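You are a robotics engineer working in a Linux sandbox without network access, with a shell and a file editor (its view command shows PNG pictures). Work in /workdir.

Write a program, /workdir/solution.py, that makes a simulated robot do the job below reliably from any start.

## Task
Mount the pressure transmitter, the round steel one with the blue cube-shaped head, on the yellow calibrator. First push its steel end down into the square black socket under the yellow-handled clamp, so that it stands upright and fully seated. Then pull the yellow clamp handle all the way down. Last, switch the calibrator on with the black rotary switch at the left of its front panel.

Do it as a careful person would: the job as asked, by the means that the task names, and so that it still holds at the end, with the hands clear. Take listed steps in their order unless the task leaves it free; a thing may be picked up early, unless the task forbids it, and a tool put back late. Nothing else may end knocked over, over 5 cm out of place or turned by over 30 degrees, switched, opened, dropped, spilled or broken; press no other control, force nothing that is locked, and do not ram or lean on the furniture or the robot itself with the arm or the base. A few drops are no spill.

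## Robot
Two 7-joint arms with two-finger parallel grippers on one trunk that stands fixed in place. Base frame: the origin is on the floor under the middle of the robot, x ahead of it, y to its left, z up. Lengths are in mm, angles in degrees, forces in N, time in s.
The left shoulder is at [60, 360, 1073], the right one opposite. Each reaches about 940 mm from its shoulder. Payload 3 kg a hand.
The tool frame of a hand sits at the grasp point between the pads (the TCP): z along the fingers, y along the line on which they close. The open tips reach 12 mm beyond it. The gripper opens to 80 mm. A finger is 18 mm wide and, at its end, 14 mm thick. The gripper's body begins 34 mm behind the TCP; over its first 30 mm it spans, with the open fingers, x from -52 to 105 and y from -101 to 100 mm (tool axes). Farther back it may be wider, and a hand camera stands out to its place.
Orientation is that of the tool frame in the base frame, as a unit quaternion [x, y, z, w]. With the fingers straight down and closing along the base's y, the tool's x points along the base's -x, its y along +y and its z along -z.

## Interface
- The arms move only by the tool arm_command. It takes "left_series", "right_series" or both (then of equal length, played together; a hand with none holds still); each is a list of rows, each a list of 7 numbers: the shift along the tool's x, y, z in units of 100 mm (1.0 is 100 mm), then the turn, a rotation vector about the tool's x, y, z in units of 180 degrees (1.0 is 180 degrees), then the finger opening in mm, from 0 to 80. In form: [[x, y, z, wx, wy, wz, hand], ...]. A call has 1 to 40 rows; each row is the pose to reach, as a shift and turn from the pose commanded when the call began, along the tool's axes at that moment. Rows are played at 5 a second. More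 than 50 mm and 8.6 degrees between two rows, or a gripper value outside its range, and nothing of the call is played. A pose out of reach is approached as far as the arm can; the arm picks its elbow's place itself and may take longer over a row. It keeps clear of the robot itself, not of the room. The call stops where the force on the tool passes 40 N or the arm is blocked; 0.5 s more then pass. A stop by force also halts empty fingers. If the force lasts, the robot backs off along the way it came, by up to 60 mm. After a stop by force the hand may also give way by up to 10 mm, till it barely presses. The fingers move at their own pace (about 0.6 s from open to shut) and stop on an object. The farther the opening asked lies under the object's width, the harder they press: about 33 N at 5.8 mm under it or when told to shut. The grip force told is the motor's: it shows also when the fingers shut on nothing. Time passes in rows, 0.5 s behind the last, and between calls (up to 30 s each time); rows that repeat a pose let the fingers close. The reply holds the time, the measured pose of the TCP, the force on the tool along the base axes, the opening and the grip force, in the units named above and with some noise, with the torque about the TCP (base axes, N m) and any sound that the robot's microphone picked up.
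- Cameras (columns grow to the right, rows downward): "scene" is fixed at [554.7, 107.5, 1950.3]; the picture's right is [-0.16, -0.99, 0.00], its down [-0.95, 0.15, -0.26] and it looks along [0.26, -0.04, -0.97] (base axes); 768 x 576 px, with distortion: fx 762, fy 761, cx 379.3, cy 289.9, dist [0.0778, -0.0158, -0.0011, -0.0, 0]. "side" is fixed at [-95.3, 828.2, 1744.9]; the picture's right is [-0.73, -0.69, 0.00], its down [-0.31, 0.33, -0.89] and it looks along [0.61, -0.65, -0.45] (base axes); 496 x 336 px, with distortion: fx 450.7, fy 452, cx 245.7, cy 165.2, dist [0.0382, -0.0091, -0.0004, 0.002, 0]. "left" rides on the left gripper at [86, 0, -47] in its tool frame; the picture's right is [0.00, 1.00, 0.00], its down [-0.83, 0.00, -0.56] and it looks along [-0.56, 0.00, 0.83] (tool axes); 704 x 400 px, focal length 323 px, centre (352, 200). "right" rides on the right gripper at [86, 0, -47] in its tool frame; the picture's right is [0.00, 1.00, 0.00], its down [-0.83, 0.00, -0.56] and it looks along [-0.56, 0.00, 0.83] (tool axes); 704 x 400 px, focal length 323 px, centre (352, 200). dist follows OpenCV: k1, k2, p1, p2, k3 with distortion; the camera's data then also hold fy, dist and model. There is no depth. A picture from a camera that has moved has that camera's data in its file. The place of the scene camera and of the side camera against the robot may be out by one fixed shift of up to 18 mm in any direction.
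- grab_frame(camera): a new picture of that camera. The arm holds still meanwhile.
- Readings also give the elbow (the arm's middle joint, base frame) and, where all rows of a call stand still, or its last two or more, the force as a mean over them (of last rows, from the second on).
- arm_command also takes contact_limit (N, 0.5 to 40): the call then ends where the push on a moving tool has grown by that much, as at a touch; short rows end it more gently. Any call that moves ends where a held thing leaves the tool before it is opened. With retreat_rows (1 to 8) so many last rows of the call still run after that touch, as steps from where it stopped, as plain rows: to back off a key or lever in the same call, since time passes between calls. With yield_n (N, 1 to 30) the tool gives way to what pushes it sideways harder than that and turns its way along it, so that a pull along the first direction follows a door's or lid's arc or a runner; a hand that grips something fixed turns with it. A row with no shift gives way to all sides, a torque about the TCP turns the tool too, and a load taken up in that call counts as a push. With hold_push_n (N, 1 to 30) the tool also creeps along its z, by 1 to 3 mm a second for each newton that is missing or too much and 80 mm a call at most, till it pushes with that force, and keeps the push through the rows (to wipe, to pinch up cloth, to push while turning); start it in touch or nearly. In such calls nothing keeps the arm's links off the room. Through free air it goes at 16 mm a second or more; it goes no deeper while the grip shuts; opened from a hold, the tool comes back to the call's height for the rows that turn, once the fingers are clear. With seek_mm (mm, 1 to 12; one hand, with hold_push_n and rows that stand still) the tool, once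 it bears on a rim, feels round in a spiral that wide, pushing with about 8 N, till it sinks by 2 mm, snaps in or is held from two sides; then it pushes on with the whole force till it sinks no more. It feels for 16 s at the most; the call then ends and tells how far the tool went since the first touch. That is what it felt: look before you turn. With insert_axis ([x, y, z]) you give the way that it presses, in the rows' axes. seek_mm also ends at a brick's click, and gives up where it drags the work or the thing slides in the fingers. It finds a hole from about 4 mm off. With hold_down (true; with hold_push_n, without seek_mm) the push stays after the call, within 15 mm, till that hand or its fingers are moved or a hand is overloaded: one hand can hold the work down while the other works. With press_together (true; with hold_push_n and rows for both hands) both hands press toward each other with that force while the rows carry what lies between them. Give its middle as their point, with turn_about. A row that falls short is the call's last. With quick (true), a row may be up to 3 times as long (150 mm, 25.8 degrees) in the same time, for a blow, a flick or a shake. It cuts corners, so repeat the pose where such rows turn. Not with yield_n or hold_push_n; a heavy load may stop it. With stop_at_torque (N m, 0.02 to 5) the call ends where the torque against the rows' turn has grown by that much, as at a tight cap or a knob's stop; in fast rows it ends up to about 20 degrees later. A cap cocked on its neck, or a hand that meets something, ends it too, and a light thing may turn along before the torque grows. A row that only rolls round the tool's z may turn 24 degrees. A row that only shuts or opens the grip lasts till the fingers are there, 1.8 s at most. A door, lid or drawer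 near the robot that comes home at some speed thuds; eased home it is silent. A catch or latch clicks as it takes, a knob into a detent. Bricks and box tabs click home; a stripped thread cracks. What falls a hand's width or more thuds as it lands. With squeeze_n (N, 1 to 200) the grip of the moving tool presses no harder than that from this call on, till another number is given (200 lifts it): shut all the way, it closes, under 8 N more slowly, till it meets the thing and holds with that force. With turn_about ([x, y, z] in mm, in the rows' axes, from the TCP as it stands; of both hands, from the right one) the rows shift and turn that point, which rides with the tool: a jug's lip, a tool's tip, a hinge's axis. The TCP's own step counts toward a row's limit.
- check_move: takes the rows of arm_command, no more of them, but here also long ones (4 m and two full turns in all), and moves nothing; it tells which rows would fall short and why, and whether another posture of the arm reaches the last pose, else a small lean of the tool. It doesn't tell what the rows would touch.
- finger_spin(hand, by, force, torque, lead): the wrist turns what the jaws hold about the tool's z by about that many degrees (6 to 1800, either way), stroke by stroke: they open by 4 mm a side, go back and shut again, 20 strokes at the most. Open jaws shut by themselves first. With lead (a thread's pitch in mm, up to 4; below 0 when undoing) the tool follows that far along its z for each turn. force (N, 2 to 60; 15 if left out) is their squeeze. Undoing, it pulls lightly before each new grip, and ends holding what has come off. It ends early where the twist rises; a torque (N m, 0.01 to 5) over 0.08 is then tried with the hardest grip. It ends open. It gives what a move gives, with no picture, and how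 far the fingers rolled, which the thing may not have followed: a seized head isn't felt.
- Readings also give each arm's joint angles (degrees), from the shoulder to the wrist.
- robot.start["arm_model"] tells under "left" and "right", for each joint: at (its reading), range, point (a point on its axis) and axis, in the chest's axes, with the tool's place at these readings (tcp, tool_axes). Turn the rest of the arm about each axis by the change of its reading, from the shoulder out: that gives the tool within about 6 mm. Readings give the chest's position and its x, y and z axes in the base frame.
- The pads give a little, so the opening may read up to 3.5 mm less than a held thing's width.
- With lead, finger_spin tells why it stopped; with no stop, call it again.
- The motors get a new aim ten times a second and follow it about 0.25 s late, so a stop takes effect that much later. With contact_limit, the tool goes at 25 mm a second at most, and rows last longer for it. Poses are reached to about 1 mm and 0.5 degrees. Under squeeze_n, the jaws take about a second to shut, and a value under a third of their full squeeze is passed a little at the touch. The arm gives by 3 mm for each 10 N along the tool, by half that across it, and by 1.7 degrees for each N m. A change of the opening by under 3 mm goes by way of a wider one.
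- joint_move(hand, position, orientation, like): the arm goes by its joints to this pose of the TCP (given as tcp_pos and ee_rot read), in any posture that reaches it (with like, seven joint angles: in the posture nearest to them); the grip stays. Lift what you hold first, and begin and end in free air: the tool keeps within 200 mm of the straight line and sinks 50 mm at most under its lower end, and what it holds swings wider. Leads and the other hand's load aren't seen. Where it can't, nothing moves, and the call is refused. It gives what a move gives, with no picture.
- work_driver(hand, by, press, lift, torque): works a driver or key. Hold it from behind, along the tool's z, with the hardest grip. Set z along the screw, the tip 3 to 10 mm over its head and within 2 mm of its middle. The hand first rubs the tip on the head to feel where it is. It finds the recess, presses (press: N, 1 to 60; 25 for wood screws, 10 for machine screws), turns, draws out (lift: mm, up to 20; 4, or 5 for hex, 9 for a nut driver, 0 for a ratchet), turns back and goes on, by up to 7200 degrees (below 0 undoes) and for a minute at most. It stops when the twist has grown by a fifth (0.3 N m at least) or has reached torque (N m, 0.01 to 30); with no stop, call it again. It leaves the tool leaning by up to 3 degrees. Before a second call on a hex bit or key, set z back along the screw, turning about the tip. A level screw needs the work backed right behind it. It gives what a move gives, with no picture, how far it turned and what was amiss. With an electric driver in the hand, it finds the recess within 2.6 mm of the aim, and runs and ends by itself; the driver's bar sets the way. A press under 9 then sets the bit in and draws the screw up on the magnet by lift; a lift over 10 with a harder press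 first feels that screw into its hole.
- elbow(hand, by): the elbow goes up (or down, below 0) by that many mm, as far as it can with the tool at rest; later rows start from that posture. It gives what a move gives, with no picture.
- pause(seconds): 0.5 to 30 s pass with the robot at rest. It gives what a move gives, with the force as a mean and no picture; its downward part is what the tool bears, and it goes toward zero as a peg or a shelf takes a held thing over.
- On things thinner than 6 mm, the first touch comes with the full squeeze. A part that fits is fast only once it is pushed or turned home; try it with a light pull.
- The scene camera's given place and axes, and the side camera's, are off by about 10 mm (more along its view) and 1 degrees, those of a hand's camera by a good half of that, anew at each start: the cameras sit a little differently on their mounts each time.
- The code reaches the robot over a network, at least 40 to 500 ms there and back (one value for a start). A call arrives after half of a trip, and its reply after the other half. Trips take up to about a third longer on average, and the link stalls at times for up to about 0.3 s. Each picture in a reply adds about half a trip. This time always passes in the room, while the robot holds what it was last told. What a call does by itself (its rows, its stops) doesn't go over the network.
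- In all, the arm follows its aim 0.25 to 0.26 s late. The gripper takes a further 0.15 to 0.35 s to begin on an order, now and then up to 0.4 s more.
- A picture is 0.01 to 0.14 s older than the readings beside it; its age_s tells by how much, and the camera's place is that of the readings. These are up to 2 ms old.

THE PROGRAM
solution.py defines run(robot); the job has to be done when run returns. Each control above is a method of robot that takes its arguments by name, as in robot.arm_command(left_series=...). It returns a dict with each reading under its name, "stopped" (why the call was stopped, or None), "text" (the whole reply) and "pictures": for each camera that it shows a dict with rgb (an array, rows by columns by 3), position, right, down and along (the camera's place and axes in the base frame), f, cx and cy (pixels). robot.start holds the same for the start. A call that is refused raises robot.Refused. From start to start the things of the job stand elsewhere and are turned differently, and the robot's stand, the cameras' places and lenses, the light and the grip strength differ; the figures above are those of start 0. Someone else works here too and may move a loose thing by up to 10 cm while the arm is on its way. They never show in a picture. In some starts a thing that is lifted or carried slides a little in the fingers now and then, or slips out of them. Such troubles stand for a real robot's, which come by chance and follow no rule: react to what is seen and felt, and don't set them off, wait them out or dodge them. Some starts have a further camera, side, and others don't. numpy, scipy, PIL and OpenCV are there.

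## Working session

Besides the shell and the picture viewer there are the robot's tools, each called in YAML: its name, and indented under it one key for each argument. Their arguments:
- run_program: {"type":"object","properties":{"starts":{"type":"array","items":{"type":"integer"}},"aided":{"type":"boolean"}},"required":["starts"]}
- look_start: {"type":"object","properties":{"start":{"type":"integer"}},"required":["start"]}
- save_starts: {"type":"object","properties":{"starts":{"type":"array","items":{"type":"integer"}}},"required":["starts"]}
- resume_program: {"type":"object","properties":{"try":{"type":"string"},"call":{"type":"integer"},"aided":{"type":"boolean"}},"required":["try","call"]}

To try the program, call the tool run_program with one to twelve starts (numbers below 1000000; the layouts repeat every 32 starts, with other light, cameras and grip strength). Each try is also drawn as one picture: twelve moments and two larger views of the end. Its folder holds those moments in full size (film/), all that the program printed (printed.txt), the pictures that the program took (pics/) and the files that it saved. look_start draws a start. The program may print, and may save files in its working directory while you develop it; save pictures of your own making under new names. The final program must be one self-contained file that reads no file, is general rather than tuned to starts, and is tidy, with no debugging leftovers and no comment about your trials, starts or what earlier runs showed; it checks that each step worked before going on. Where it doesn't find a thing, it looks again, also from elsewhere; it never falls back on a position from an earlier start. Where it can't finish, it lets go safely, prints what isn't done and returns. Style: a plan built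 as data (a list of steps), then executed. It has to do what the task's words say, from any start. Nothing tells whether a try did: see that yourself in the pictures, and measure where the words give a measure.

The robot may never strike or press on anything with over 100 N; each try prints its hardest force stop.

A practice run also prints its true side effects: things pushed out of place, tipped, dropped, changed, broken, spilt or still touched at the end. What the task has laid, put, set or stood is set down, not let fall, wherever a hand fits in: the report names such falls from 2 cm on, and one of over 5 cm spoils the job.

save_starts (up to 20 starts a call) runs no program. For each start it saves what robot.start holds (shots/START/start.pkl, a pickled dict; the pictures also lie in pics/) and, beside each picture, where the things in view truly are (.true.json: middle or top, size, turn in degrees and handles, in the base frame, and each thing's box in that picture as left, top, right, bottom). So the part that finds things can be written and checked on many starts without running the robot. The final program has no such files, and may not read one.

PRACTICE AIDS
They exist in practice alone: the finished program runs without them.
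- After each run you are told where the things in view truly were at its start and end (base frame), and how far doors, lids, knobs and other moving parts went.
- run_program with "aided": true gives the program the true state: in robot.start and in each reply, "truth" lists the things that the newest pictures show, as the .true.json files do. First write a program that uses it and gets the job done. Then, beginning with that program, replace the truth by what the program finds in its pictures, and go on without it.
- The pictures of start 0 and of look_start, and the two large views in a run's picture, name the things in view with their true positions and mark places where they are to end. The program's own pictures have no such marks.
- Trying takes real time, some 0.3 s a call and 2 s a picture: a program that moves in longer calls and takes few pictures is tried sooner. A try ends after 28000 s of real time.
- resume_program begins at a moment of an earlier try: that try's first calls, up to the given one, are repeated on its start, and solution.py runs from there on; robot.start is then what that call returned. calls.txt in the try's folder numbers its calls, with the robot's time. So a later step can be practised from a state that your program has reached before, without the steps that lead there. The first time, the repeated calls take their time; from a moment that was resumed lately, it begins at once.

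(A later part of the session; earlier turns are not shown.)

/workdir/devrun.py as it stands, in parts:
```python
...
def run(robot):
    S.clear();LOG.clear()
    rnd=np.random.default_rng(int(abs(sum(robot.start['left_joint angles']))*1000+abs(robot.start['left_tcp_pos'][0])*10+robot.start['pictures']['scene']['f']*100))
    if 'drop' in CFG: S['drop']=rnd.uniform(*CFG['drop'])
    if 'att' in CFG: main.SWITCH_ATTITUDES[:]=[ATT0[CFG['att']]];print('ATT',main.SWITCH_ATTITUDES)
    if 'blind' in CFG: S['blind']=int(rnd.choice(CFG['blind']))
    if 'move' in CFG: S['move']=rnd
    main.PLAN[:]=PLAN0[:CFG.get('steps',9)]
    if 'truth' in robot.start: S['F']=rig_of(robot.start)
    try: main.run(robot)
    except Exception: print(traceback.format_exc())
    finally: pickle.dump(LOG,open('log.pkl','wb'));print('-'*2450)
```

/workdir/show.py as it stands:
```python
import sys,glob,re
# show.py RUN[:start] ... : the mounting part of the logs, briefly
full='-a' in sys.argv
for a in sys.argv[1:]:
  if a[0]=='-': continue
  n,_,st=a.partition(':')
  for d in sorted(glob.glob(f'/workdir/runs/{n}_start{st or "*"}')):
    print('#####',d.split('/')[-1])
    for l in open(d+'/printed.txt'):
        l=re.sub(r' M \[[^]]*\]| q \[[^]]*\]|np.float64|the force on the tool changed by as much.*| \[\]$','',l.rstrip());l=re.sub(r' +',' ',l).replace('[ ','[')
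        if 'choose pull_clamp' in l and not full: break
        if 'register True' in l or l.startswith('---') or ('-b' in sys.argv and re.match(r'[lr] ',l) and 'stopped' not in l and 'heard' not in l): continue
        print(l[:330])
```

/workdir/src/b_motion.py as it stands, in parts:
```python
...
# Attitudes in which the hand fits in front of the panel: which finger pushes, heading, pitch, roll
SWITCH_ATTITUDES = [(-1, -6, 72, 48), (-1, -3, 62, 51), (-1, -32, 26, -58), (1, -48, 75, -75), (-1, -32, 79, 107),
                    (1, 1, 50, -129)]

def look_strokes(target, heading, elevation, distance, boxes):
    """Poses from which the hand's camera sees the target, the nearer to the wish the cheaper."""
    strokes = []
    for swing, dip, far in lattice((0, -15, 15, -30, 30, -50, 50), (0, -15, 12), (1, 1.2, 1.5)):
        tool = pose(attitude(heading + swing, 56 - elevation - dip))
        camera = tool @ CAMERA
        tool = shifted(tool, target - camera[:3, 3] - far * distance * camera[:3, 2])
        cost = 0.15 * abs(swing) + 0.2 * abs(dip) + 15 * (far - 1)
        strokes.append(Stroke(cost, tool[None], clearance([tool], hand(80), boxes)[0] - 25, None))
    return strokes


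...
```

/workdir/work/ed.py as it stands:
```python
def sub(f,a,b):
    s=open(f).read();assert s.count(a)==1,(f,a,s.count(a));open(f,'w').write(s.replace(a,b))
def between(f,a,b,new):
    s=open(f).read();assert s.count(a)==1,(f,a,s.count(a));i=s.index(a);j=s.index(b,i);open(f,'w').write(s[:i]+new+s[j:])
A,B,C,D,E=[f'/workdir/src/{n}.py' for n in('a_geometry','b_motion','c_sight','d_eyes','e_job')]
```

run_program:
  starts: [155,172,156,179,168]
  aided: true

```text
start 155: the program ran to its end; ended at 211 s after 130 calls; force stops 0; side effects: none; picture: runs/020_start155/film.png
truly, at the start (base frame, mm): pressure transmitter middle [773.0, -392.0, 898.0], turned -154.0 degrees; transmitter port top [750.0, -220.0, 862.0], turned -90.0 degrees; transmitter clamp middle [820.0, -220.0, 1100.0], turned to 85.0 degrees (shut 0.0, open 85.0); loop calibrator power switch middle [879.0, -145.0, 895.0], turned to -0.0 degrees (shut 0.0, open 70.0)
truly, at the end (base frame, mm): pressure transmitter middle [750.0, -219.0, 910.0], turned -164.0 degrees; transmitter port top [750.0, -220.0, 862.0], turned -90.0 degrees; transmitter clamp middle [723.0, -220.0, 1011.0], turned to 0.0 degrees (shut 0.0, open 85.0); loop calibrator power switch middle [879.0, -145.0, 895.0], turned to 70.0 degrees (shut 0.0, open 70.0)
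truly, parts that move: transmitter clamp turns from 0 (shut) to 85 (open) degrees: 85 at the start, -0 to 85 on the way, 0 at the end; loop calibrator power switch turns from 0 (shut) to 70 (open) degrees: -0 at the start, -0 to 70 on the way, 70 at the end; transmitter clamp head slides from 0 (shut) to 9 (open) mm: -0 at the start, -0 to 4 on the way, 4 at the end; loop pressure dial turns from 0 (shut) to 180 (open) degrees: -0 at the start, -0 to -0 on the way, -0 at the end; logger read button slides from 0 (shut) to 4 (open) mm: -0 at the start, -0 to -0 on the way, -0 at the end; register clamp head slides from 0 (shut) to 9 (open) mm: -0 at the start, -0 to -0 on the way, -0 at the end; register clamp turns from 0 (shut) to 85 (open) degrees: 85 at the start, 85 to 85 on the way, 85 at the end; register run button slides from 0 (shut) to 4 (open) mm: -0 at the start, -0 to -0 on the way, -0 at the end
is seated and clamped, and the calibrator is on.
-----------------------------------------------------------------------------------------------------------------------------------------------------------------------------------------------------------------------------------------------------------------------------------------------------------------------------------------------------------------------------------------------------------------------------------------------------------------------------------------------------------------------------------------------------------------------------------------------------------------------------------------------------------------------------------------------------------------------------------------------------------------------------------------------------------------------------------------------------------------------------------------------------------------------------------------------------------------------------------------------------------------------------------------------------------------------------------------------------------------------------------------------------------------------------------------------------------------------------------------------------------------------------------------------------------------------------------------------------------------------------------------------------------------------------------------------------------------------------------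---------------------------------------------------------------------------------------------------------------------------------------------------------------------------------------------------------------------------------------------------------------------------------------------------------------------------------------------------------------------------------------------------------------------------------------------------------------------------------------------------------------------------------------------------------------------------------------------------------------------------------------------------------------------------------------------------------------------------------------------------------------------------------------------------------------------------------------------------------------------------------------------------------------------------------------------------------------------------------------------------------------------------------------------------------------

start 172: the program ran to its end; ended at 178 s after 104 calls; force stops 0; side effects: none; picture: runs/020_start172/film.png
truly, at the start (base frame, mm): pressure transmitter middle [743.0, -255.0, 898.0], turned 27.0 degrees; transmitter port top [700.0, -370.0, 862.0], turned -90.0 degrees; transmitter clamp middle [770.0, -370.0, 1100.0], turned to 85.0 degrees (shut 0.0, open 85.0); loop calibrator power switch middle [829.0, -295.0, 895.0], turned to -0.0 degrees (shut 0.0, open 70.0)
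truly, at the end (base frame, mm): pressure transmitter middle [701.0, -370.0, 910.0], turned 60.0 degrees; transmitter port top [700.0, -370.0, 862.0], turned -90.0 degrees; transmitter clamp middle [673.0, -370.0, 1011.0], turned to 0.0 degrees (shut 0.0, open 85.0); loop calibrator power switch middle [829.0, -295.0, 895.0], turned to 70.0 degrees (shut 0.0, open 70.0)
truly, parts that move: transmitter clamp turns from 0 (shut) to 85 (open) degrees: 85 at the start, -0 to 85 on the way, 0 at the end; loop calibrator power switch turns from 0 (shut) to 70 (open) degrees: -0 at the start, -0 to 70 on the way, 70 at the end; transmitter clamp head slides from 0 (shut) to 9 (open) mm: -0 at the start, -0 to 4.1 on the way, 4.1 at the end; loop pressure dial turns from 0 (shut) to 180 (open) degrees: -0 at the start, -0 to -0 on the way, -0 at the end; register clamp head slides from 0 (shut) to 9 (open) mm: -0 at the start, -0 to -0 on the way, -0 at the end; register clamp turns from 0 (shut) to 85 (open) degrees: 85 at the start, 85 to 85 on the way, 85 at the end; register drive spindle slides from -1 (shut) to 17 (open) mm: 0 at the start, 0 to 0 on the way, 0 at the end; register run button slides from 0 (shut) to 4 (open) mm: -0 at the start, -0 to -0 on the way, -0 at the end
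is seated and clamped, and the calibrator is on.
-----------------------------------------------------------------------------------------------------------------------------------------------------------------------------------------------------------------------------------------------------------------------------------------------------------------------------------------------------------------------------------------------------------------------------------------------------------------------------------------------------------------------------------------------------------------------------------------------------------------------------------------------------------------------------------------------------------------------------------------------------------------------------------------------------------------------------------------------------------------------------------------------------------------------------------------------------------------------------------------------------------------------------------------------------------------------------------------------------------------------------------------------------------------------------------------------------------------------------------------------------------------------------------------------------------------------------------------------------------------------------------------------------------------------------------------------------------------------------------------------------------------------------------------------------------------------------------------------------------------------------------------------------------------------------------------------------------------------------------------------------------------------------------------------------------------------------------------------------------------------------------------------------------------------------------------------------------------------------------------------------------------------------------------------------------------------------------------------------------------------------------------------------------------------------------------------------------------------------------------------------------------------------------------------------------------------------------------------------------------------------------------------------------------------------------------------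---------------------------------------------------------------------------------------------------

start 156: the program ran to its end; ended at 200 s after 130 calls; force stops 0; side effects: none; picture: runs/020_start156/film.png
truly, at the start (base frame, mm): pressure transmitter middle [399.0, 571.0, 898.0], turned -109.0 degrees; transmitter port top [370.0, 700.0, 862.0], turned 0.0 degrees; transmitter clamp middle [370.0, 770.0, 1100.0], turned to 85.0 degrees (shut 0.0, open 85.0); loop calibrator power switch middle [295.0, 829.0, 895.0], turned to -0.0 degrees (shut 0.0, open 70.0); transmitter clamp head middle [370.0, 736.0, 1070.0], slid to -0.0 (shut 0.0, open 9.0)
truly, at the end (base frame, mm): pressure transmitter middle [369.0, 700.0, 910.0], turned -180.0 degrees; transmitter port top [370.0, 700.0, 862.0], turned 0.0 degrees; transmitter clamp middle [370.0, 673.0, 1011.0], turned to 0.0 degrees (shut 0.0, open 85.0); loop calibrator power switch middle [295.0, 829.0, 895.0], turned to 70.0 degrees (shut 0.0, open 70.0)
truly, parts that move: transmitter clamp turns from 0 (shut) to 85 (open) degrees: 85 at the start, -0 to 85 on the way, 0 at the end; loop calibrator power switch turns from 0 (shut) to 70 (open) degrees: -0 at the start, -0 to 70 on the way, 70 at the end; transmitter clamp head slides from 0 (shut) to 9 (open) mm: -0 at the start, -0 to 4 on the way, 4 at the end; register clamp head slides from 0 (shut) to 9 (open) mm: -0 at the start, -0 to -0 on the way, -0 at the end; register clamp turns from 0 (shut) to 85 (open) degrees: 85 at the start, 85 to 85 on the way, 85 at the end; loop pressure dial turns from 0 (shut) to 180 (open) degrees: -0 at the start, -0 to -0 on the way, -0 at the end; register run button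 slides from 0 (shut) to 4 (open) mm: -0 at the start, -0 to -0 on the way, -0 at the end; register drive spindle slides from -1 (shut) to 17 (open) mm: 0 at the start, 0 to 0 on the way, 0 at the end
is seated and clamped, and the calibrator is on.
--------------------------------------------------------------------------------------------------------------------------------------------------------------------------------------------------------------------------------------------------------------------------------------------------------------------------------------------------------------------------------------------------------------------------------------------------------------------------------------------------------------------------------------------------------------------------------------------------------------------------------------------------------------------------------------------------------------------------------------------------------------------------------------------------------------------------------------------------------------------------------------------------------------------------------------------------------------------------------------------------------------------------------------------------------------------------------------------------------------------------------------------------------------------------------------------------------------------------------------------------------------------------------------------------------------------------------------------------------------------------------------------------------------------------------------------------------------------------------------------------------------------------------------------------------------------------------------------------------------------------------------------------------------------------------------------------------------------------------------------------------------------------------------------------------------------------------------------------------------------------------------------------------------------------------------------------------------------------------------------------------------------------------------------------------------------------------------------------------------------------------------------------------------------------------------------------------------------------------------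------------------------------------------------------------------------------------------------------------------------------------------------------------------------------------------------------------------------------------------------------------------------------------------------------------

start 179: the program ran to its end; ended at 207 s after 135 calls; force stops 0; side effects: none; picture: runs/020_start179/film.png
truly, at the start (base frame, mm): pressure transmitter middle [741.0, 260.0, 898.0], turned 69.0 degrees; transmitter port top [686.0, 304.0, 862.0], turned -45.0 degrees; transmitter clamp middle [735.0, 353.0, 1100.0], turned to 85.0 degrees (shut 0.0, open 85.0); loop calibrator power switch middle [724.0, 448.0, 895.0], turned to -0.0 degrees (shut 0.0, open 70.0); register clamp middle [502.0, 601.0, 1050.0], turned to 85.0 degrees (shut 0.0, open 85.0); register clamp head middle [476.0, 575.0, 1020.0], slid to -0.0 (shut 0.0, open 9.0)
truly, at the end (base frame, mm): pressure transmitter middle [686.0, 304.0, 910.0], turned 46.0 degrees; transmitter port top [686.0, 304.0, 862.0], turned -45.0 degrees; transmitter clamp middle [667.0, 285.0, 1011.0], turned to 0.0 degrees (shut 0.0, open 85.0); loop calibrator power switch middle [724.0, 448.0, 895.0], turned to 70.0 degrees (shut 0.0, open 70.0); register clamp middle [502.0, 601.0, 1050.0], turned to 85.0 degrees (shut 0.0, open 85.0)
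truly, parts that move: transmitter clamp turns from 0 (shut) to 85 (open) degrees: 85 at the start, -0 to 85 on the way, 0 at the end; loop calibrator power switch turns from 0 (shut) to 70 (open) degrees: -0 at the start, -0 to 70 on the way, 70 at the end; register clamp turns from 0 (shut) to 85 (open) degrees: 85 at the start, 85 to 85 on the way, 85 at the end; register clamp head slides from 0 (shut) to 9 (open) mm: -0 at the start, -0 to -0 on the way, -0 at the end; transmitter clamp head slides from 0 (shut) to 9 (open) mm: -0 at the start, -0 to 4 on the way, 4 at the end; loop pressure dial turns from 0 (shut) to 180 (open) degrees: -0 at the start, -0 to -0 on the way, -0 at the end; register run button slides from 0 (shut) to 4 (open) mm: -0 at the start, -0 to -0 on the way, -0 at the end; register drive spindle slides from -1 (shut) to 17 (open) mm: 0 at the start, 0 to 0 on the way, 0 at the end
is seated and clamped, and the calibrator is on.
---------------------------------------------------------------------------------------------------------------------------------------------------------------------------------------------------------------------------------------------------------------------------------------------------------------------------------------------------------------------------------------------------------------------------------------------------------------------------------------------------------------------------------------------------------------------------------------------------------------------------------------------------------------------------------------------------------------------------------------------------------------------------------------------------------------------------------------------------------------------------------------------------------------------------------------------------------------------------------------------------------------------------------------------------------------------------------------------------------------------------------------------------------------------------------------------------------------------------------------------------------------------------------------------------------------------------------------------------------------------------------------------------------------------------------------------------------------------------------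-----------------------------------------------------------------------------------------------------------------------------------------------------------------------------------------------------------------------------------------------------------------------------------------------------------------------------------------------------------------------------------------------------------------------------------------------------------------------------------------------------------------------------------------------------------------------------------------------------------------------------------------------------------------------------------------------------------------------------------------------------------------------------------------------------------------------------------------------------------------------------------------------------------------------------------------------------------------------------------------------------------------------------------------------------------------

start 168: the program ran to its end; ended at 195 s after 120 calls; force stops 0; side effects: none; picture: runs/020_start168/film.png
truly, at the start (base frame, mm): pressure transmitter middle [652.0, -84.0, 898.0], turned -93.0 degrees; transmitter port top [700.0, -170.0, 862.0], turned -90.0 degrees; transmitter clamp middle [770.0, -170.0, 1100.0], turned to 85.0 degrees (shut 0.0, open 85.0); loop calibrator power switch middle [829.0, -95.0, 895.0], turned to -0.0 degrees (shut 0.0, open 70.0)
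truly, at the end (base frame, mm): pressure transmitter middle [700.0, -170.0, 910.0], turned -90.0 degrees; transmitter port top [700.0, -170.0, 862.0], turned -90.0 degrees; transmitter clamp middle [673.0, -170.0, 1011.0], turned to 0.0 degrees (shut 0.0, open 85.0); loop calibrator power switch middle [829.0, -95.0, 895.0], turned to 70.0 degrees (shut 0.0, open 70.0)
truly, parts that move: transmitter clamp turns from 0 (shut) to 85 (open) degrees: 85 at the start, -0 to 85 on the way, 0 at the end; loop calibrator power switch turns from 0 (shut) to 70 (open) degrees: -0 at the start, -0 to 70 on the way, 70 at the end; transmitter clamp head slides from 0 (shut) to 9 (open) mm: -0 at the start, -0 to 4 on the way, 4 at the end; loop pressure dial turns from 0 (shut) to 180 (open) degrees: -0 at the start, -0 to -0 on the way, -0 at the end; logger read button slides from 0 (shut) to 4 (open) mm: -0 at the start, -0 to -0 on the way, -0 at the end; register clamp head slides from 0 (shut) to 9 (open) mm: -0 at the start, -0 to -0 on the way, -0 at the end; register clamp turns from 0 (shut) to 85 (open) degrees: 85 at the start, 85 to 85 on the way, 85 at the end; register run button slides from 0 (shut) to 4 (open) mm: -0 at the start, -0 to -0 on the way, -0 at the end
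is seated and clamped, and the calibrator is on.
-----------------------------------------------------------------------------------------------------------------------------------------------------------------------------------------------------------------------------------------------------------------------------------------------------------------------------------------------------------------------------------------------------------------------------------------------------------------------------------------------------------------------------------------------------------------------------------------------------------------------------------------------------------------------------------------------------------------------------------------------------------------------------------------------------------------------------------------------------------------------------------------------------------------------------------------------------------------------------------------------------------------------------------------------------------------------------------------------------------------------------------------------------------------------------------------------------------------------------------------------------------------------------------------------------------------------------------------------------------------------------------------------------------------------------------------------------------------------------------------------------------------------------------------------------------------------------------------------------------------------------------------------------------------------------------------------------------------------------------------------------------------------------------------------------------------------------------------------------------------------------------------------------------------------------------------------------------------------------------------------------------------------------------------------------------------------------------------------------------------------------------------------------------------------------------------------------------------------------------------------------------------------------------------------------------------------------------------------------------------------------------------------------------------------------------------------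---------------------------------------------------------------------------------------------------
```

```bash
cd /workdir; cat inject.json; python show.py 020 -a -b | grep -v "clutter\|held\|send2<lower\|pull_clamp\|lever_angle" | cut -c1-170
```

```text
{"att":2,"blind":[1,2,3,4,6,9],"move":[12,100]}
##### 020_start155
ATT [(-1, -32, 26, -58)]
BLIND scene
find_rig side True
 [6] search [23.5 -172.7 0.3] tilt 0.0 yaw 117 | true centre [21.6 -170.7 51. ] tilt 0 yaw 116 ERR [1.9 -2.1 -2.7]
 [8] search [23. -172.5 1. ] tilt 0.1 yaw 117 | true centre [21.8 -170.8 50.8] tilt 0 yaw 116 ERR [1.1 -1.6 -1.8]
INJECTED MOVE [23. -172.5 1. ] believed [24.5 -128.9 1. ]
 choose plan_transfer ('right', (28.1), 17.0, 9.1)
 [9] follow NONE | true centre [21.9 -171.4 49.8] tilt 0 yaw 116
seat the transmitter in the socket: the transmitter is no longer as it was
 [12] search [23.3 -172.3 0.4] tilt 0.0 yaw 117 | true centre [21.9 -171.2 50.1] tilt 0 yaw 116 ERR [1.3 -1. -1.7]
 [14] search [22.9 -172.3 0.8] tilt 0.1 yaw 117 | true centre [22.1 -171.2 50.2] tilt 0 yaw 116 ERR [0.8 -1.1 -1.4]
 choose plan_transfer ('right', (25.6), 17.0, 12.5)
 [15] follow [24.2 -171.8 1.1] tilt 0.0 yaw 118 | true centre [22.3 -171.4 50. ] tilt 0 yaw 116 ERR [1.9 -0.4 -0.9]
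 [16] follow [24.2 -171.8 1.6] tilt 0.0 yaw 119 | true centre [22.3 -171.5 49.9] tilt 0 yaw 116 ERR [2. -0.4 -0.3]
 choose plan_transfer ('right', (36.3), 14.0, 0.7)
 [22] follow [1.8 1.9 12.5] tilt 0.1 yaw 107 | true centre [-0.7 1.9 61.2] tilt 0 yaw 106 ERR [2.4 0.1 -0.6]
 choose switch_on ('right', (29.3), 8.0, 0.0)
r send2<switch_on t 187.0 p [95.5 126. 46. ] F [-3.9 4. 2.7] w 79.3 0.0 ['heard: click']
 [27] switch_angle 30.0 true 70.0
 [29] follow [0.9 1.2 11.9] tilt 0.0 yaw 108 | true centre [-1.2 2.2 61.2] tilt 0 yaw 106 ERR [2.1 -1.1 -1.3]
 [33] switch_angle None true 70.0
 [34] switch_angle 30.0 true 70.0
Done: the transmitter is seated and clamped, and the calibrator is on.
##### 020_start156
ATT [(-1, -32, 26, -58)]
BLIND scene
BLIND side
BLIND scene
BLIND right
BLIND left
BLIND side
BLIND scene
BLIND right
BLIND left
find_rig side True
 [14] search [-129.1 -29.2 0.5] tilt 0.0 yaw 71 | true centre [-129.8 -29.2 49.1] tilt 0 yaw 71 ERR [0.7 0.1 -0.6]
 [16] search [-129.2 -29.1 0.8] tilt 0.1 yaw 71 | true centre [-129.6 -29.4 48.9] tilt 0 yaw 71 ERR [0.4 0.3 -0.2]
INJECTED MOVE [-129.2 -29.1 0.8] believed [-105.1 -17.7 0.8]
 choose plan_transfer ('left', (29.0), 14.3, 1.9)
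 [17] follow [-128.1 -27.9 0.6] tilt 0.1 yaw 46 | true centre [-129.5 -29.8 48.2] tilt 0 yaw 71 ERR [1.5 1.9 0.3]
seat the transmitter in the socket: the transmitter is no longer as it was
 choose plan_transfer ('left', (30.0), 14.3, 1.9)
 [18] follow [-128.6 -28.3 0.9] tilt 0.0 yaw 72 | true centre [-129.6 -30. 48.1] tilt 0 yaw 71 ERR [1.1 1.7 0.8]
seat the transmitter in the socket: the transmitter is no longer as it was
 choose plan_transfer ('left', (31.0), 17.0, 3.3)
 [19] follow [-129.3 -28.3 0.9] tilt 0.0 yaw 72 | true centre [-129.6 -30. 48. ] tilt 0 yaw 71 ERR [0.2 1.7 0.9]
 [20] follow [-129.5 -28.8 1.3] tilt 0.1 yaw 72 | true centre [-129.6 -29.9 47.9] tilt 0 yaw 71 ERR [0.1 1.2 1.4]
 [26] follow [1.2 0.6 12.9] tilt 0.1 yaw 0 | true centre [-0.2 0.6 59.6] tilt 0 yaw -0 ERR [1.5 0.1 1.3]
 choose switch_on ('left', (26.3), 8.0, 2.0)
l send2<switch_on t 183.2 p [95.8 124.6 45.3] F [-4.2 4.7 4.2] w 78.8 0.0 ['heard: click']
 [31] switch_angle None true 70.0
 [32] switch_angle 30.0 true 70.0
 [34] follow [0.4 -0.3 11.9] tilt 0.0 yaw 2 | true centre [-0.6 0.8 60.1] tilt 0 yaw -0 ERR [1. -1.1 -0.1]
 [36] switch_angle 25.0 true 70.0
Done: the transmitter is seated and clamped, and the calibrator is on.
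##### 020_start168
ATT [(-1, -32, 26, -58)]
BLIND scene
BLIND side
BLIND scene
BLIND right
BLIND left
BLIND side
find_rig scene True
 [11] search [-47.3 87.2 0.1] tilt 0.0 yaw -178 | true centre [-47.7 87. 50.9] tilt 0 yaw 177 ERR [0.3 0.2 -2.9]
 [13] search [-47.8 86.8 0.4] tilt 0.1 yaw 177 | true centre [-48. 87.3 50.4] tilt 0 yaw 177 ERR [0.2 -0.5 -2. ]
INJECTED MOVE [-47.8 86.8 0.4] believed [-70.3 89.4 0.4]
 choose plan_transfer ('right', (31.0), 14.3, 4.7)
 [14] follow [-46.2 86.7 0.6] tilt 0.1 yaw 174 | true centre [-48. 87.3 49.8] tilt 0 yaw 177 ERR [1.9 -0.6 -1.2]
seat the transmitter in the socket: the transmitter is no longer as it was
 choose plan_transfer ('right', (34.1), 17.0, 5.8)
 [15] follow [-46.6 86.9 0.8] tilt 0.1 yaw 176 | true centre [-47.9 87.2 49.6] tilt 0 yaw 177 ERR [1.4 -0.3 -0.8]
 [16] follow [-47.1 86.8 1.1] tilt 0.1 yaw 177 | true centre [-48. 87.1 49.4] tilt 0 yaw 177 ERR [0.9 -0.3 -0.3]
 [22] follow [1.9 0.1 12.9] tilt 0.1 yaw -174 | true centre [0.2 0.7 61.3] tilt 0 yaw 180 ERR [1.7 -0.5 -0.4]
 choose switch_on ('right', (28.8), 8.0, 0.0)
r send2<switch_on t 167.4 p [94.1 124.8 44.7] F [-4.2 5. 3.6] w 78.9 0.0 ['heard: click']
 [27] switch_angle 35.0 true 70.0
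 [29] follow [1.1 -0.1 12. ] tilt 0.0 yaw -179 | true centre [0. 0.8 61.4] tilt 0 yaw -180 ERR [1.1 -0.9 -1.5]
 [33] switch_angle None true 70.0
 [34] switch_angle 25.0 true 70.0
Done: the transmitter is seated and clamped, and the calibrator is on.
##### 020_start172
ATT [(-1, -32, 26, -58)]
BLIND scene
BLIND side
find_rig scene True
 [7] search [43.7 115.2 0.4] tilt 0.0 yaw -63 | true centre [42. 113.7 49.4] tilt 0 yaw -63 ERR [1.7 1.5 -1. ]
 [9] search [43.2 115.3 0.8] tilt 0.1 yaw -62 | true centre [42.4 113.9 49.5] tilt 0 yaw -63 ERR [0.8 1.3 -0.7]
INJECTED MOVE [43.2 115.3 0.8] believed [49.7 93.4 0.8]
 choose plan_transfer ('right', (24.6), 15.8, 4.0)
 [10] follow [44.4 114.1 0.6] tilt 0.1 yaw -64 | true centre [42.7 114.2 49.5] tilt 0 yaw -63 ERR [1.7 -0.2 -0.9]
seat the transmitter in the socket: the transmitter is no longer as it was
 choose plan_transfer ('right', (28.2), 8.0, 3.2)
 [11] follow [43.6 113.5 0.4] tilt 0.1 yaw -62 | true centre [42.6 114.1 49.4] tilt 0 yaw -63 ERR [1. -0.6 -1. ]
 [12] follow [43.5 113.8 0.6] tilt 0.0 yaw -63 | true centre [42.4 114.1 49.3] tilt 0 yaw -63 ERR [1.1 -0.3 -0.7]
 [17] follow [2.3 -1.2 12.6] tilt 0.0 yaw -29 | true centre [-0.4 -0.8 61.2] tilt 0 yaw -30 ERR [2.8 -0.4 -0.6]
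 choose switch_on ('right', (30.9), 8.0, 0.0)
r send2<switch_on t 163.9 p [94.6 124.3 45.3] F [-3.6 7.1 3.4] w 78.3 0.1 ['heard: click']
 [22] switch_angle 30.0 true 70.0
 [24] follow [2.3 -0.5 11.9] tilt 0.0 yaw -28 | true centre [0.5 -0.9 61.4] tilt 0 yaw -30 ERR [1.9 0.4 -1.5]
 [26] switch_angle 45.0 true 70.0
Done: the transmitter is seated and clamped, and the calibrator is on.
##### 020_start179
ATT [(-1, -32, 26, -58)]
BLIND scene
BLIND side
BLIND scene
BLIND right
find_rig left False
find_rig side False
find_rig scene True
 [11] search [8.5 -70.7 0.5] tilt 0.0 yaw -66 | true centre [7.5 -70.3 48.3] tilt 0 yaw -66 ERR [1. -0.3 0.2]
 [13] search [8.2 -70.1 0.7] tilt 0.1 yaw -66 | true centre [7.6 -70.1 47.7] tilt 0 yaw -66 ERR [0.6 0.1 1. ]
INJECTED MOVE [8.2 -70.1 0.7] believed [-66.5 -109.4 0.7]
 choose plan_transfer ('left', (29.4), 14.3, 7.2)
 [14] follow NONE | true centre [7.8 -70.4 47.6] tilt 0 yaw -66
seat the transmitter in the socket: the transmitter is no longer as it was
 [17] search [8.6 -70.1 0.6] tilt 0.0 yaw -61 | true centre [7.7 -70.3 47.7] tilt 0 yaw -66 ERR [0.9 0.2 0.9]
 [19] search [8.3 -70. 0.6] tilt 0.0 yaw -65 | true centre [7.5 -70.3 48. ] tilt 0 yaw -66 ERR [0.7 0.3 0.7]
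 choose plan_transfer ('left', (27.4), 17.0, 11.8)
 [20] follow [9.4 -69.9 0.8] tilt 0.0 yaw -64 | true centre [7.8 -70.6 47.9] tilt 0 yaw -66 ERR [1.6 0.6 0.9]
 [21] follow [8.7 -70.1 1.3] tilt 0.1 yaw -64 | true centre [7.9 -70.6 47.8] tilt 0 yaw -66 ERR [0.8 0.4 1.4]
 choose plan_transfer ('left', (40.9), 17.0, 0.1)
 [27] follow [1.1 0.4 12.8] tilt 0.1 yaw -89 | true centre [0.1 -0.1 59.7] tilt 0 yaw -89 ERR [1. 0.5 1.1]
 choose switch_on ('left', (28.9), 8.0, 1.0)
l send2<switch_on t 194.0 p [94.9 124.8 44.6] F [-3. 6.7 5.4] w 78.7 0.0 ['heard: click']
 [32] switch_angle 30.0 true 70.0
 [34] follow [0.9 -1.4 12.1] tilt 0.0 yaw -85 | true centre [0.1 0. 59.8] tilt 0 yaw -89 ERR [0.7 -1.4 0.3]
 [36] switch_angle 30.0 true 70.0
Done: the transmitter is seated and clamped, and the calibrator is on.
```

```bash
cd /workdir && rm -f inject.json && PYTHONPATH=work python - <<'EOF'
from ed import *
between(B,"SWITCH_ATTITUDES = [","\n\n\ndef look_strokes",'''SWITCH_ATTITUDES = [(-1, -6, 72, 48), (-1, -3, 62, 51), (-1, -32, 26, -58), (1, -48, 75, -75)]''')
sub('/workdir/devrun.py',"print('-'*2450)","print(' '*2450+'.')")
import random
random.seed(5)
print([32*random.randrange(100,31000)+l for l in (12,20,24,28,27,5,25,29,9,0,1,6)])
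print([32*random.randrange(100,31000)+l for l in (2,3,4,7,8,10,11,13,16,17,26,30)])
EOF
python -c "import devrun"
```

```text
[656364, 271060, 781016, 379164, 837019, 727173, 991449, 885597, 779017, 686880, 970305, 558982]
[33602, 884355, 491428, 816839, 264328, 683690, 57579, 947853, 167664, 121905, 393050, 495070]
```

run_program:
  starts: [656364,271060,781016,379164,837019,727173,991449,885597,779017,686880,970305,558982]
  aided: true

```text
start 656364: the program ran to its end; ended at 204 s after 101 calls; force stops 0; side effects: none; picture: runs/021_start656364/film.png
truly, at the start (base frame, mm): pressure transmitter middle [743.0, -255.0, 898.0], turned 27.0 degrees; transmitter port top [700.0, -370.0, 862.0], turned -90.0 degrees; transmitter clamp middle [770.0, -370.0, 1100.0], turned to 85.0 degrees (shut 0.0, open 85.0); loop calibrator power switch middle [829.0, -295.0, 895.0], turned to -0.0 degrees (shut 0.0, open 70.0); transmitter clamp head middle [736.0, -370.0, 1070.0], slid to -0.0 (shut 0.0, open 9.0)
truly, at the end (base frame, mm): pressure transmitter middle [701.0, -370.0, 910.0], turned 59.0 degrees; transmitter port top [700.0, -370.0, 862.0], turned -90.0 degrees; transmitter clamp middle [673.0, -370.0, 1011.0], turned to 0.0 degrees (shut 0.0, open 85.0); loop calibrator power switch middle [829.0, -295.0, 895.0], turned to 70.0 degrees (shut 0.0, open 70.0)
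truly, parts that move: transmitter clamp turns from 0 (shut) to 85 (open) degrees: 85 at the start, -0 to 85 on the way, 0 at the end; loop calibrator power switch turns from 0 (shut) to 70 (open) degrees: -0 at the start, -0 to 70 on the way, 70 at the end; transmitter clamp head slides from 0 (shut) to 9 (open) mm: -0 at the start, -0 to 4 on the way, 4 at the end; loop pressure dial turns from 0 (shut) to 180 (open) degrees: -0 at the start, -0 to -0 on the way, -0 at the end; register clamp head slides from 0 (shut) to 9 (open) mm: -0 at the start, -0 to -0 on the way, -0 at the end; register clamp turns from 0 (shut) to 85 (open) degrees: 85 at the start, 85 to 85 on the way, 85 at the end; register drive spindle slides from -1 (shut) to 17 (open) mm: 0 at the start, 0 to 0 on the way, 0 at the end; register run button slides from 0 (shut) to 4 (open) mm: -0 at the start, -0 to -0 on the way, -0 at the end
s seated and clamped, and the calibrator is on.
                                                                                                                                                                                                                                                                                                                                                                                                                                                                                                                                                                                                                                                                                                                                                                                                                                                                                                                                                                                                                                                                                                                                                                                                                                                                                                                                                                                                                                                                                  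                                                                                                                                                                                                                                                                                                                                                                                                                                                                                                                                                                                                                                                                                                                                                                                                                                                                                                                                                                                                                                                                .

start 271060: the program ran to its end; ended at 175 s after 112 calls; force stops 0; side effects: none; picture: runs/021_start271060/film.png
truly, at the start (base frame, mm): pressure transmitter middle [711.0, -268.0, 898.0], turned -34.0 degrees; transmitter port top [700.0, -420.0, 862.0], turned -90.0 degrees; transmitter clamp middle [770.0, -420.0, 1100.0], turned to 85.0 degrees (shut 0.0, open 85.0); loop calibrator power switch middle [829.0, -345.0, 895.0], turned to -0.0 degrees (shut 0.0, open 70.0)
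truly, at the end (base frame, mm): pressure transmitter middle [702.0, -421.0, 910.0], turned -75.0 degrees; transmitter port top [700.0, -420.0, 862.0], turned -90.0 degrees; transmitter clamp middle [673.0, -420.0, 1011.0], turned to 0.0 degrees (shut 0.0, open 85.0); loop calibrator power switch middle [829.0, -345.0, 895.0], turned to 70.0 degrees (shut 0.0, open 70.0)
truly, parts that move: transmitter clamp turns from 0 (shut) to 85 (open) degrees: 85 at the start, -0 to 85 on the way, 0 at the end; loop calibrator power switch turns from 0 (shut) to 70 (open) degrees: -0 at the start, -0 to 70 on the way, 70 at the end; transmitter clamp head slides from 0 (shut) to 9 (open) mm: -0 at the start, -0 to 4.1 on the way, 4.1 at the end; loop pressure dial turns from 0 (shut) to 180 (open) degrees: -0 at the start, -0 to -0 on the way, -0 at the end; register clamp head slides from 0 (shut) to 9 (open) mm: -0 at the start, -0 to -0 on the way, -0 at the end; register clamp turns from 0 (shut) to 85 (open) degrees: 85 at the start, 85 to 85 on the way, 85 at the end; register drive spindle slides from -1 (shut) to 17 (open) mm: 0 at the start, 0 to 0 on the way, 0 at the end; register run button slides from 0 (shut) to 4 (open) mm: -0 at the start, -0 to -0 on the way, -0 at the end
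s seated and clamped, and the calibrator is on.
                                                                                                                                                                                                                                                                                                                                                                                                                                                                                                                                                                                                                                                                                                                                                                                                                                                                                                                                                                                                                                                                                                                                                                                                                                                                                                                                                                                                                                                                                                                                                                                                                                                                                                                                                                                                                                                                                                                                                                                                                                                                                                                                                                                                                                                                                                                                                                                                                                                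                                                                                                  .

start 781016: the program ran to its end; ended at 210 s after 114 calls; force stops 0; side effects: none; picture: runs/021_start781016/film.png
truly, at the start (base frame, mm): pressure transmitter middle [656.0, -279.0, 898.0], turned -6.0 degrees; transmitter port top [700.0, -370.0, 862.0], turned -90.0 degrees; transmitter clamp middle [770.0, -370.0, 1100.0], turned to 85.0 degrees (shut 0.0, open 85.0); loop calibrator power switch middle [829.0, -295.0, 895.0], turned to -0.0 degrees (shut 0.0, open 70.0); transmitter clamp head middle [736.0, -370.0, 1070.0], slid to -0.0 (shut 0.0, open 9.0)
truly, at the end (base frame, mm): pressure transmitter middle [700.0, -371.0, 910.0], turned -15.0 degrees; transmitter port top [700.0, -370.0, 862.0], turned -90.0 degrees; transmitter clamp middle [673.0, -370.0, 1011.0], turned to 0.0 degrees (shut 0.0, open 85.0); loop calibrator power switch middle [829.0, -295.0, 895.0], turned to 70.0 degrees (shut 0.0, open 70.0)
truly, parts that move: transmitter clamp turns from 0 (shut) to 85 (open) degrees: 85 at the start, -0 to 85 on the way, 0 at the end; loop calibrator power switch turns from 0 (shut) to 70 (open) degrees: -0 at the start, -0 to 70 on the way, 70 at the end; transmitter clamp head slides from 0 (shut) to 9 (open) mm: -0 at the start, -0 to 4 on the way, 4 at the end; loop pressure dial turns from 0 (shut) to 180 (open) degrees: -0 at the start, -0 to -0 on the way, -0 at the end; register clamp head slides from 0 (shut) to 9 (open) mm: -0 at the start, -0 to -0 on the way, -0 at the end; register clamp turns from 0 (shut) to 85 (open) degrees: 85 at the start, 85 to 85 on the way, 85 at the end;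 register drive spindle slides from -1 (shut) to 17 (open) mm: 0 at the start, 0 to 0 on the way, 0 at the end; register run button slides from 0 (shut) to 4 (open) mm: -0 at the start, -0 to -0 on the way, -0 at the end
s seated and clamped, and the calibrator is on.
                                                                                                                                                                                                                                                                                                                                                                                                                                                                                                                                                                                                                                                                                                                                                                                                                                                                                                                                                                                                                                                                                                                                                                                                                                                                                                                                                                                                                                                                                                                                                                                                                                                                                                                                                                                                                                                                                                                                                                                                                                                                                                                                                                                                                   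                                                                                                                                                                                                                                                                                                                               .

start 379164: the program ran to its end; ended at 164 s after 93 calls; force stops 0; side effects: none; picture: runs/021_start379164/film.png
truly, at the start (base frame, mm): pressure transmitter middle [399.0, 571.0, 898.0], turned -109.0 degrees; transmitter port top [370.0, 700.0, 862.0], turned 0.0 degrees; transmitter clamp middle [370.0, 770.0, 1100.0], turned to 85.0 degrees (shut 0.0, open 85.0); loop calibrator power switch middle [295.0, 829.0, 895.0], turned to -0.0 degrees (shut 0.0, open 70.0); transmitter clamp head middle [370.0, 736.0, 1070.0], slid to -0.0 (shut 0.0, open 9.0)
truly, at the end (base frame, mm): pressure transmitter middle [370.0, 701.0, 910.0], turned 180.0 degrees; transmitter port top [370.0, 700.0, 862.0], turned 0.0 degrees; transmitter clamp middle [370.0, 673.0, 1011.0], turned to 0.0 degrees (shut 0.0, open 85.0); loop calibrator power switch middle [295.0, 829.0, 895.0], turned to 70.0 degrees (shut 0.0, open 70.0)
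truly, parts that move: transmitter clamp turns from 0 (shut) to 85 (open) degrees: 85 at the start, -0 to 85 on the way, 0 at the end; loop calibrator power switch turns from 0 (shut) to 70 (open) degrees: -0 at the start, -0 to 70 on the way, 70 at the end; transmitter clamp head slides from 0 (shut) to 9 (open) mm: -0 at the start, -0 to 4 on the way, 4 at the end; register clamp head slides from 0 (shut) to 9 (open) mm: -0 at the start, -0 to -0 on the way, -0 at the end; register clamp turns from 0 (shut) to 85 (open) degrees: 85 at the start, 85 to 85 on the way, 85 at the end; loop pressure dial turns from 0 (shut) to 180 (open) degrees: -0 at the start, -0 to -0 on the way, -0 at the end; register run button slides from 0 (shut) to 4 (open) mm: -0 at the start, -0 to -0 on the way, -0 at the end; register drive spindle slides from -1 (shut) to 17 (open) mm: 0 at the start, 0 to 0 on the way, 0 at the end
s seated and clamped, and the calibrator is on.
                                                                                                                                                                                                                                                                                                                                                                                                                                                                                                                                                                                                                                                                                                                                                                                                                                                                                                                                                                                                                                                                                                                                                                                                                                                                                                                                                                                                                                                                                  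                                                                                                                                                                                                                                                                                                                                                                                                                                                                                                                                                                                                                                                                                                                                                                                                                                                                                                                                                                                                                                                                .

start 837019: the program ran to its end; ended at 190 s after 106 calls; force stops 0; side effects: none; picture: runs/021_start837019/film.png
truly, at the start (base frame, mm): pressure transmitter middle [773.0, -392.0, 898.0], turned -154.0 degrees; transmitter port top [750.0, -220.0, 862.0], turned -90.0 degrees; transmitter clamp middle [820.0, -220.0, 1100.0], turned to 85.0 degrees (shut 0.0, open 85.0); loop calibrator power switch middle [879.0, -145.0, 895.0], turned to -0.0 degrees (shut 0.0, open 70.0)
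truly, at the end (base frame, mm): pressure transmitter middle [751.0, -221.0, 910.0], turned -165.0 degrees; transmitter port top [750.0, -220.0, 862.0], turned -90.0 degrees; transmitter clamp middle [723.0, -220.0, 1011.0], turned to 0.0 degrees (shut 0.0, open 85.0); loop calibrator power switch middle [879.0, -145.0, 895.0], turned to 70.0 degrees (shut 0.0, open 70.0)
truly, parts that move: transmitter clamp turns from 0 (shut) to 85 (open) degrees: 85 at the start, -0 to 85 on the way, 0 at the end; loop calibrator power switch turns from 0 (shut) to 70 (open) degrees: -0 at the start, -0 to 70 on the way, 70 at the end; transmitter clamp head slides from 0 (shut) to 9 (open) mm: -0 at the start, -0 to 4 on the way, 4 at the end; loop pressure dial turns from 0 (shut) to 180 (open) degrees: -0 at the start, -0 to -0 on the way, -0 at the end; logger read button slides from 0 (shut) to 4 (open) mm: -0 at the start, -0 to -0 on the way, -0 at the end; register clamp head slides from 0 (shut) to 9 (open) mm: -0 at the start, -0 to -0 on the way, -0 at the end; register clamp turns from 0 (shut) to 85 (open) degrees: 85 at the start, 85 to 85 on the way, 85 at the end; register run button slides from 0 (shut) to 4 (open) mm: -0 at the start, -0 to -0 on the way, -0 at the end
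s seated and clamped, and the calibrator is on.
                                                                                                                                                                                                                                                                                                                                                                                                                                                                                                                                                                                                                                                                                                                                                                                                                                                                                                                                                                                                                                                                                                                                                                                                                                                                                                                                                                                                                                                                                                                                                                                                                                                                                                                                                                                                                                                                                                                                                                                                                                                                                                                                                                                                                                                                                                                                                                                                                                                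                                                                                                  .

start 727173: the program ran to its end; ended at 220 s after 118 calls; force stops 0; side effects: none; picture: runs/021_start727173/film.png
truly, at the start (base frame, mm): pressure transmitter middle [766.0, 8.0, 898.0], turned -77.0 degrees; transmitter port top [800.0, -70.0, 862.0], turned -90.0 degrees; transmitter clamp middle [870.0, -70.0, 1100.0], turned to 85.0 degrees (shut 0.0, open 85.0); loop calibrator power switch middle [929.0, 5.0, 895.0], turned to -0.0 degrees (shut 0.0, open 70.0)
truly, at the end (base frame, mm): pressure transmitter middle [801.0, -70.0, 910.0], turned -88.0 degrees; transmitter port top [800.0, -70.0, 862.0], turned -90.0 degrees; transmitter clamp middle [773.0, -70.0, 1011.0], turned to 0.0 degrees (shut 0.0, open 85.0); loop calibrator power switch middle [929.0, 5.0, 895.0], turned to 70.0 degrees (shut 0.0, open 70.0)
truly, parts that move: transmitter clamp turns from 0 (shut) to 85 (open) degrees: 85 at the start, 0 to 85 on the way, 0 at the end; loop calibrator power switch turns from 0 (shut) to 70 (open) degrees: -0 at the start, -0 to 70 on the way, 70 at the end; transmitter clamp head slides from 0 (shut) to 9 (open) mm: -0 at the start, -0 to 4 on the way, 4 at the end; loop pressure dial turns from 0 (shut) to 180 (open) degrees: -0 at the start, -0 to -0 on the way, -0 at the end; logger read button slides from 0 (shut) to 4 (open) mm: -0 at the start, -0 to -0 on the way, -0 at the end; register clamp head slides from 0 (shut) to 9 (open) mm: -0 at the start, -0 to -0 on the way, -0 at the end; register clamp turns from 0 (shut) to 85 (open) degrees: 85 at the start, 85 to 85 on the way, 85 at the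 end; register run button slides from 0 (shut) to 4 (open) mm: -0 at the start, -0 to -0 on the way, -0 at the end
s seated and clamped, and the calibrator is on.
                                                                                                                                                                                                                                                                                                                                                                                                                                                                                                                                                                                                                                                                                                                                                                                                                                                                                                                                                                                                                                                                                                                                                                                                                                                                                                                                                                                                                                                                                                                                                                                                                                                                                                                                                                                                                                                                                                                                                                                                                                                                                                                                                                                                                                                                                                                             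                                                                                                                                                                                                                     .

start 991449: the program ran to its end; ended at 225 s after 129 calls; force stops 0; side effects: none; picture: runs/021_start991449/film.png
truly, at the start (base frame, mm): pressure transmitter middle [719.0, 25.0, 898.0], turned -23.0 degrees; transmitter port top [800.0, -70.0, 862.0], turned -90.0 degrees; transmitter clamp middle [870.0, -70.0, 1100.0], turned to 85.0 degrees (shut 0.0, open 85.0); loop calibrator power switch middle [929.0, 5.0, 895.0], turned to -0.0 degrees (shut 0.0, open 70.0)
truly, at the end (base frame, mm): pressure transmitter middle [800.0, -69.0, 910.0], turned -90.0 degrees; transmitter port top [800.0, -70.0, 862.0], turned -90.0 degrees; transmitter clamp middle [773.0, -70.0, 1011.0], turned to 0.0 degrees (shut 0.0, open 85.0); loop calibrator power switch middle [929.0, 5.0, 895.0], turned to 70.0 degrees (shut 0.0, open 70.0)
truly, parts that move: transmitter clamp turns from 0 (shut) to 85 (open) degrees: 85 at the start, -0 to 85 on the way, 0 at the end; loop calibrator power switch turns from 0 (shut) to 70 (open) degrees: -0 at the start, -0 to 70 on the way, 70 at the end; transmitter clamp head slides from 0 (shut) to 9 (open) mm: -0 at the start, -0 to 4 on the way, 4 at the end; loop pressure dial turns from 0 (shut) to 180 (open) degrees: -0 at the start, -0 to -0 on the way, -0 at the end; logger read button slides from 0 (shut) to 4 (open) mm: -0 at the start, -0 to -0 on the way, -0 at the end; register clamp head slides from 0 (shut) to 9 (open) mm: -0 at the start, -0 to -0 on the way, -0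 at the end; register clamp turns from 0 (shut) to 85 (open) degrees: 85 at the start, 85 to 85 on the way, 85 at the end; register run button slides from 0 (shut) to 4 (open) mm: -0 at the start, -0 to -0 on the way, -0 at the end
s seated and clamped, and the calibrator is on.
                                                                                                                                                                                                                                                                                                                                                                                                                                                                                                                                                                                                                                                                                                                                                                                                                                                                                                                                                                                                                                                                                                                                                                                                                                                                                                                                                                                                                                                                                                                                                                                                                                                                                                                                                                                                                                                                                                                                                                                                                                                                                                                                                                                                        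                                                                                                                                                                                                                                                                                                                                          .

start 885597: the program ran to its end; ended at 173 s after 109 calls; force stops 0; side effects: none; picture: runs/021_start885597/film.png
truly, at the start (base frame, mm): pressure transmitter middle [680.0, -238.0, 898.0], turned 39.0 degrees; transmitter port top [750.0, -120.0, 862.0], turned -90.0 degrees; transmitter clamp middle [820.0, -120.0, 1100.0], turned to 85.0 degrees (shut 0.0, open 85.0); loop calibrator power switch middle [879.0, -45.0, 895.0], turned to -0.0 degrees (shut 0.0, open 70.0); transmitter clamp head middle [786.0, -120.0, 1070.0], slid to -0.0 (shut 0.0, open 9.0)
truly, at the end (base frame, mm): pressure transmitter middle [750.0, -119.0, 910.0], turned 90.0 degrees; transmitter port top [750.0, -120.0, 862.0], turned -90.0 degrees; transmitter clamp middle [723.0, -120.0, 1011.0], turned to 0.0 degrees (shut 0.0, open 85.0); loop calibrator power switch middle [879.0, -45.0, 895.0], turned to 70.0 degrees (shut 0.0, open 70.0)
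truly, parts that move: transmitter clamp turns from 0 (shut) to 85 (open) degrees: 85 at the start, -0 to 85 on the way, 0 at the end; loop calibrator power switch turns from 0 (shut) to 70 (open) degrees: -0 at the start, -0 to 70 on the way, 70 at the end; transmitter clamp head slides from 0 (shut) to 9 (open) mm: -0 at the start, -0 to 4 on the way, 4 at the end; loop pressure dial turns from 0 (shut) to 180 (open) degrees: -0 at the start, -0 to -0 on the way, -0 at the end; logger read button slides from 0 (shut) to 4 (open) mm: -0 at the start, -0 to -0 on the way, -0 at the end; register clamp head slides from 0 (shut) to 9 (open) mm: -0 at the start, -0 to -0 on the way, -0 at the end; register clamp turns from 0 (shut) to 85 (open) degrees: 85 at the start, 85 to 85 on the way, 85 at the end; register run button slides from 0 (shut) to 4 (open) mm: -0 at the start, -0 to -0 on the way, -0 at the end
s seated and clamped, and the calibrator is on.
                                                                                                                                                                                                                                                                                                                                                                                                                                                                                                                                                                                                                                                                                                                                                                                                                                                                                                                                                                                                                                                                                                                                                                                                                                                                                                                                                                                                                                                                                    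                                                                                                                                                                                                                                                                                                                                                                                                                                                                                                                                                                                                                                                                                                                                                                                                                                                                                                                                                                                                                                                              .

start 779017: the program ran to its end; ended at 177 s after 104 calls; force stops 1, the hardest at 40 N; side effects: none; picture: runs/021_start779017/film.png
truly, at the start (base frame, mm): pressure transmitter middle [645.0, 134.0, 898.0], turned 10.0 degrees; transmitter port top [792.0, 269.0, 862.0], turned -45.0 degrees; transmitter clamp middle [841.0, 318.0, 1100.0], turned to 85.0 degrees (shut 0.0, open 85.0); loop calibrator power switch middle [830.0, 413.0, 895.0], turned to -0.0 degrees (shut 0.0, open 70.0)
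truly, at the end (base frame, mm): pressure transmitter middle [794.0, 269.0, 910.0], turned -46.0 degrees; transmitter port top [792.0, 269.0, 862.0], turned -45.0 degrees; transmitter clamp middle [773.0, 250.0, 1011.0], turned to 0.0 degrees (shut 0.0, open 85.0); loop calibrator power switch middle [830.0, 413.0, 895.0], turned to 70.0 degrees (shut 0.0, open 70.0); register clamp middle [608.0, 566.0, 1050.0], turned to 85.0 degrees (shut 0.0, open 85.0); register clamp head middle [582.0, 539.0, 1020.0], slid to -0.0 (shut 0.0, open 9.0); coil test contact head middle [441.0, 738.0, 1062.0], slid to -0.0 (shut 0.0, open 9.0)
truly, parts that move: transmitter clamp turns from 0 (shut) to 85 (open) degrees: 85 at the start, -0 to 85 on the way, 0 at the end; loop calibrator power switch turns from 0 (shut) to 70 (open) degrees: -0 at the start, -0 to 70 on the way, 70 at the end; transmitter clamp head slides from 0 (shut) to 9 (open) mm: -0 at the start, -0 to 4 on the way, 4 at the end; register clamp head slides from 0 (shut) to 9 (open) mm: -0 at the start, -0 to -0 on the way, -0 at the end; register clamp turns from 0 (shut) to 85 (open) degrees: 85 at the start, 85 to 85 on the way, 85 at the end; loop pressure dial turns from 0 (shut) to 180 (open) degrees: -0 at the start, -0 to -0 on the way, -0 at the end; register drive spindle slides from -1 (shut) to 17 (open) mm: 0 at the start, 0 to 0 on the way, 0 at the end; register run button slides from 0 (shut) to 4 (open) mm: -0 at the start, -0 to -0 on the way, -0 at the end
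s seated and clamped, and the calibrator is on.
                                                                                                                                                                                                                                                                                                                                                                                                                                                                                                                                                                                                                                                                                                                                                                                                                                                                                                                                                                                                                                                                                                                                                                                                                                                                                                                                                                                                                                                                                                                                                                                                                                                                                                                                                                                                                                                                                                                                                                                                                                                                                                                                                                                                                                                                                                                                                                                                                                                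                                                                                                  .

start 686880: the program ran to its end; ended at 134 s after 89 calls; force stops 0; side effects: none; picture: runs/021_start686880/film.png
truly, at the start (base frame, mm): pressure transmitter middle [811.0, 103.0, 898.0], turned -108.0 degrees; transmitter port top [898.0, 92.0, 862.0], turned -45.0 degrees; transmitter clamp middle [947.0, 141.0, 1100.0], turned to 85.0 degrees (shut 0.0, open 85.0); loop calibrator power switch middle [936.0, 236.0, 895.0], turned to -0.0 degrees (shut 0.0, open 70.0); register clamp middle [714.0, 389.0, 1050.0], turned to 85.0 degrees (shut 0.0, open 85.0); register clamp head middle [688.0, 363.0, 1020.0], slid to -0.0 (shut 0.0, open 9.0); coil test contact head middle [548.0, 562.0, 1062.0], slid to -0.0 (shut 0.0, open 9.0); coil test contact middle [572.0, 586.0, 1082.0], turned to 85.0 degrees (shut 0.0, open 85.0)
truly, at the end (base frame, mm): pressure transmitter middle [899.0, 92.0, 910.0], turned -151.0 degrees; transmitter port top [898.0, 92.0, 862.0], turned -45.0 degrees; transmitter clamp middle [879.0, 73.0, 1011.0], turned to 0.0 degrees (shut 0.0, open 85.0); loop calibrator power switch middle [936.0, 236.0, 895.0], turned to 70.0 degrees (shut 0.0, open 70.0); coil test contact head middle [548.0, 562.0, 1062.0], slid to -0.0 (shut 0.0, open 9.0); coil test contact middle [572.0, 586.0, 1082.0], turned to 85.0 degrees (shut 0.0, open 85.0)
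truly, parts that move: transmitter clamp turns from 0 (shut) to 85 (open) degrees: 85 at the start, -0 to 85 on the way, 0 at the end; loop calibrator power switch turns from 0 (shut) to 70 (open) degrees: -0 at the start, -0 to 70 on the way, 70 at the end; register clamp turns from 0 (shut) to 85 (open) degrees: 85 at the start, 85 to 85 on the way, 85 at the end; register clamp head slides from 0 (shut) to 9 (open) mm: -0 at the start, -0 to -0 on the way, -0 at the end; coil test contact head slides from 0 (shut) to 9 (open) mm: -0 at the start, -0 to -0 on the way, -0 at the end; coil test contact turns from 0 (shut) to 85 (open) degrees: 85 at the start, 85 to 85 on the way, 85 at the end; transmitter clamp head slides from 0 (shut) to 9 (open) mm: -0 at the start, -0 to 4 on the way, 4 at the end; register drive spindle slides from -1 (shut) to 17 (open) mm: 0 at the start, 0 to 0 on the way, 0 at the end
s seated and clamped, and the calibrator is on.
                                                                                                                                                                                                                                                                                                                                                                                                                                                                                                                                                                                                                                                                                                                                                                                                                                                                                                                                                                                                                                                                                                                                                                                                                                                                                                                                                                                                                                                                                 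                                                                                                                                                                                                                                                                                                                                                                                                                                                                                                                                                                                                                                                                                                                                                                                                                                                                                                                                                                                                                                                                 .

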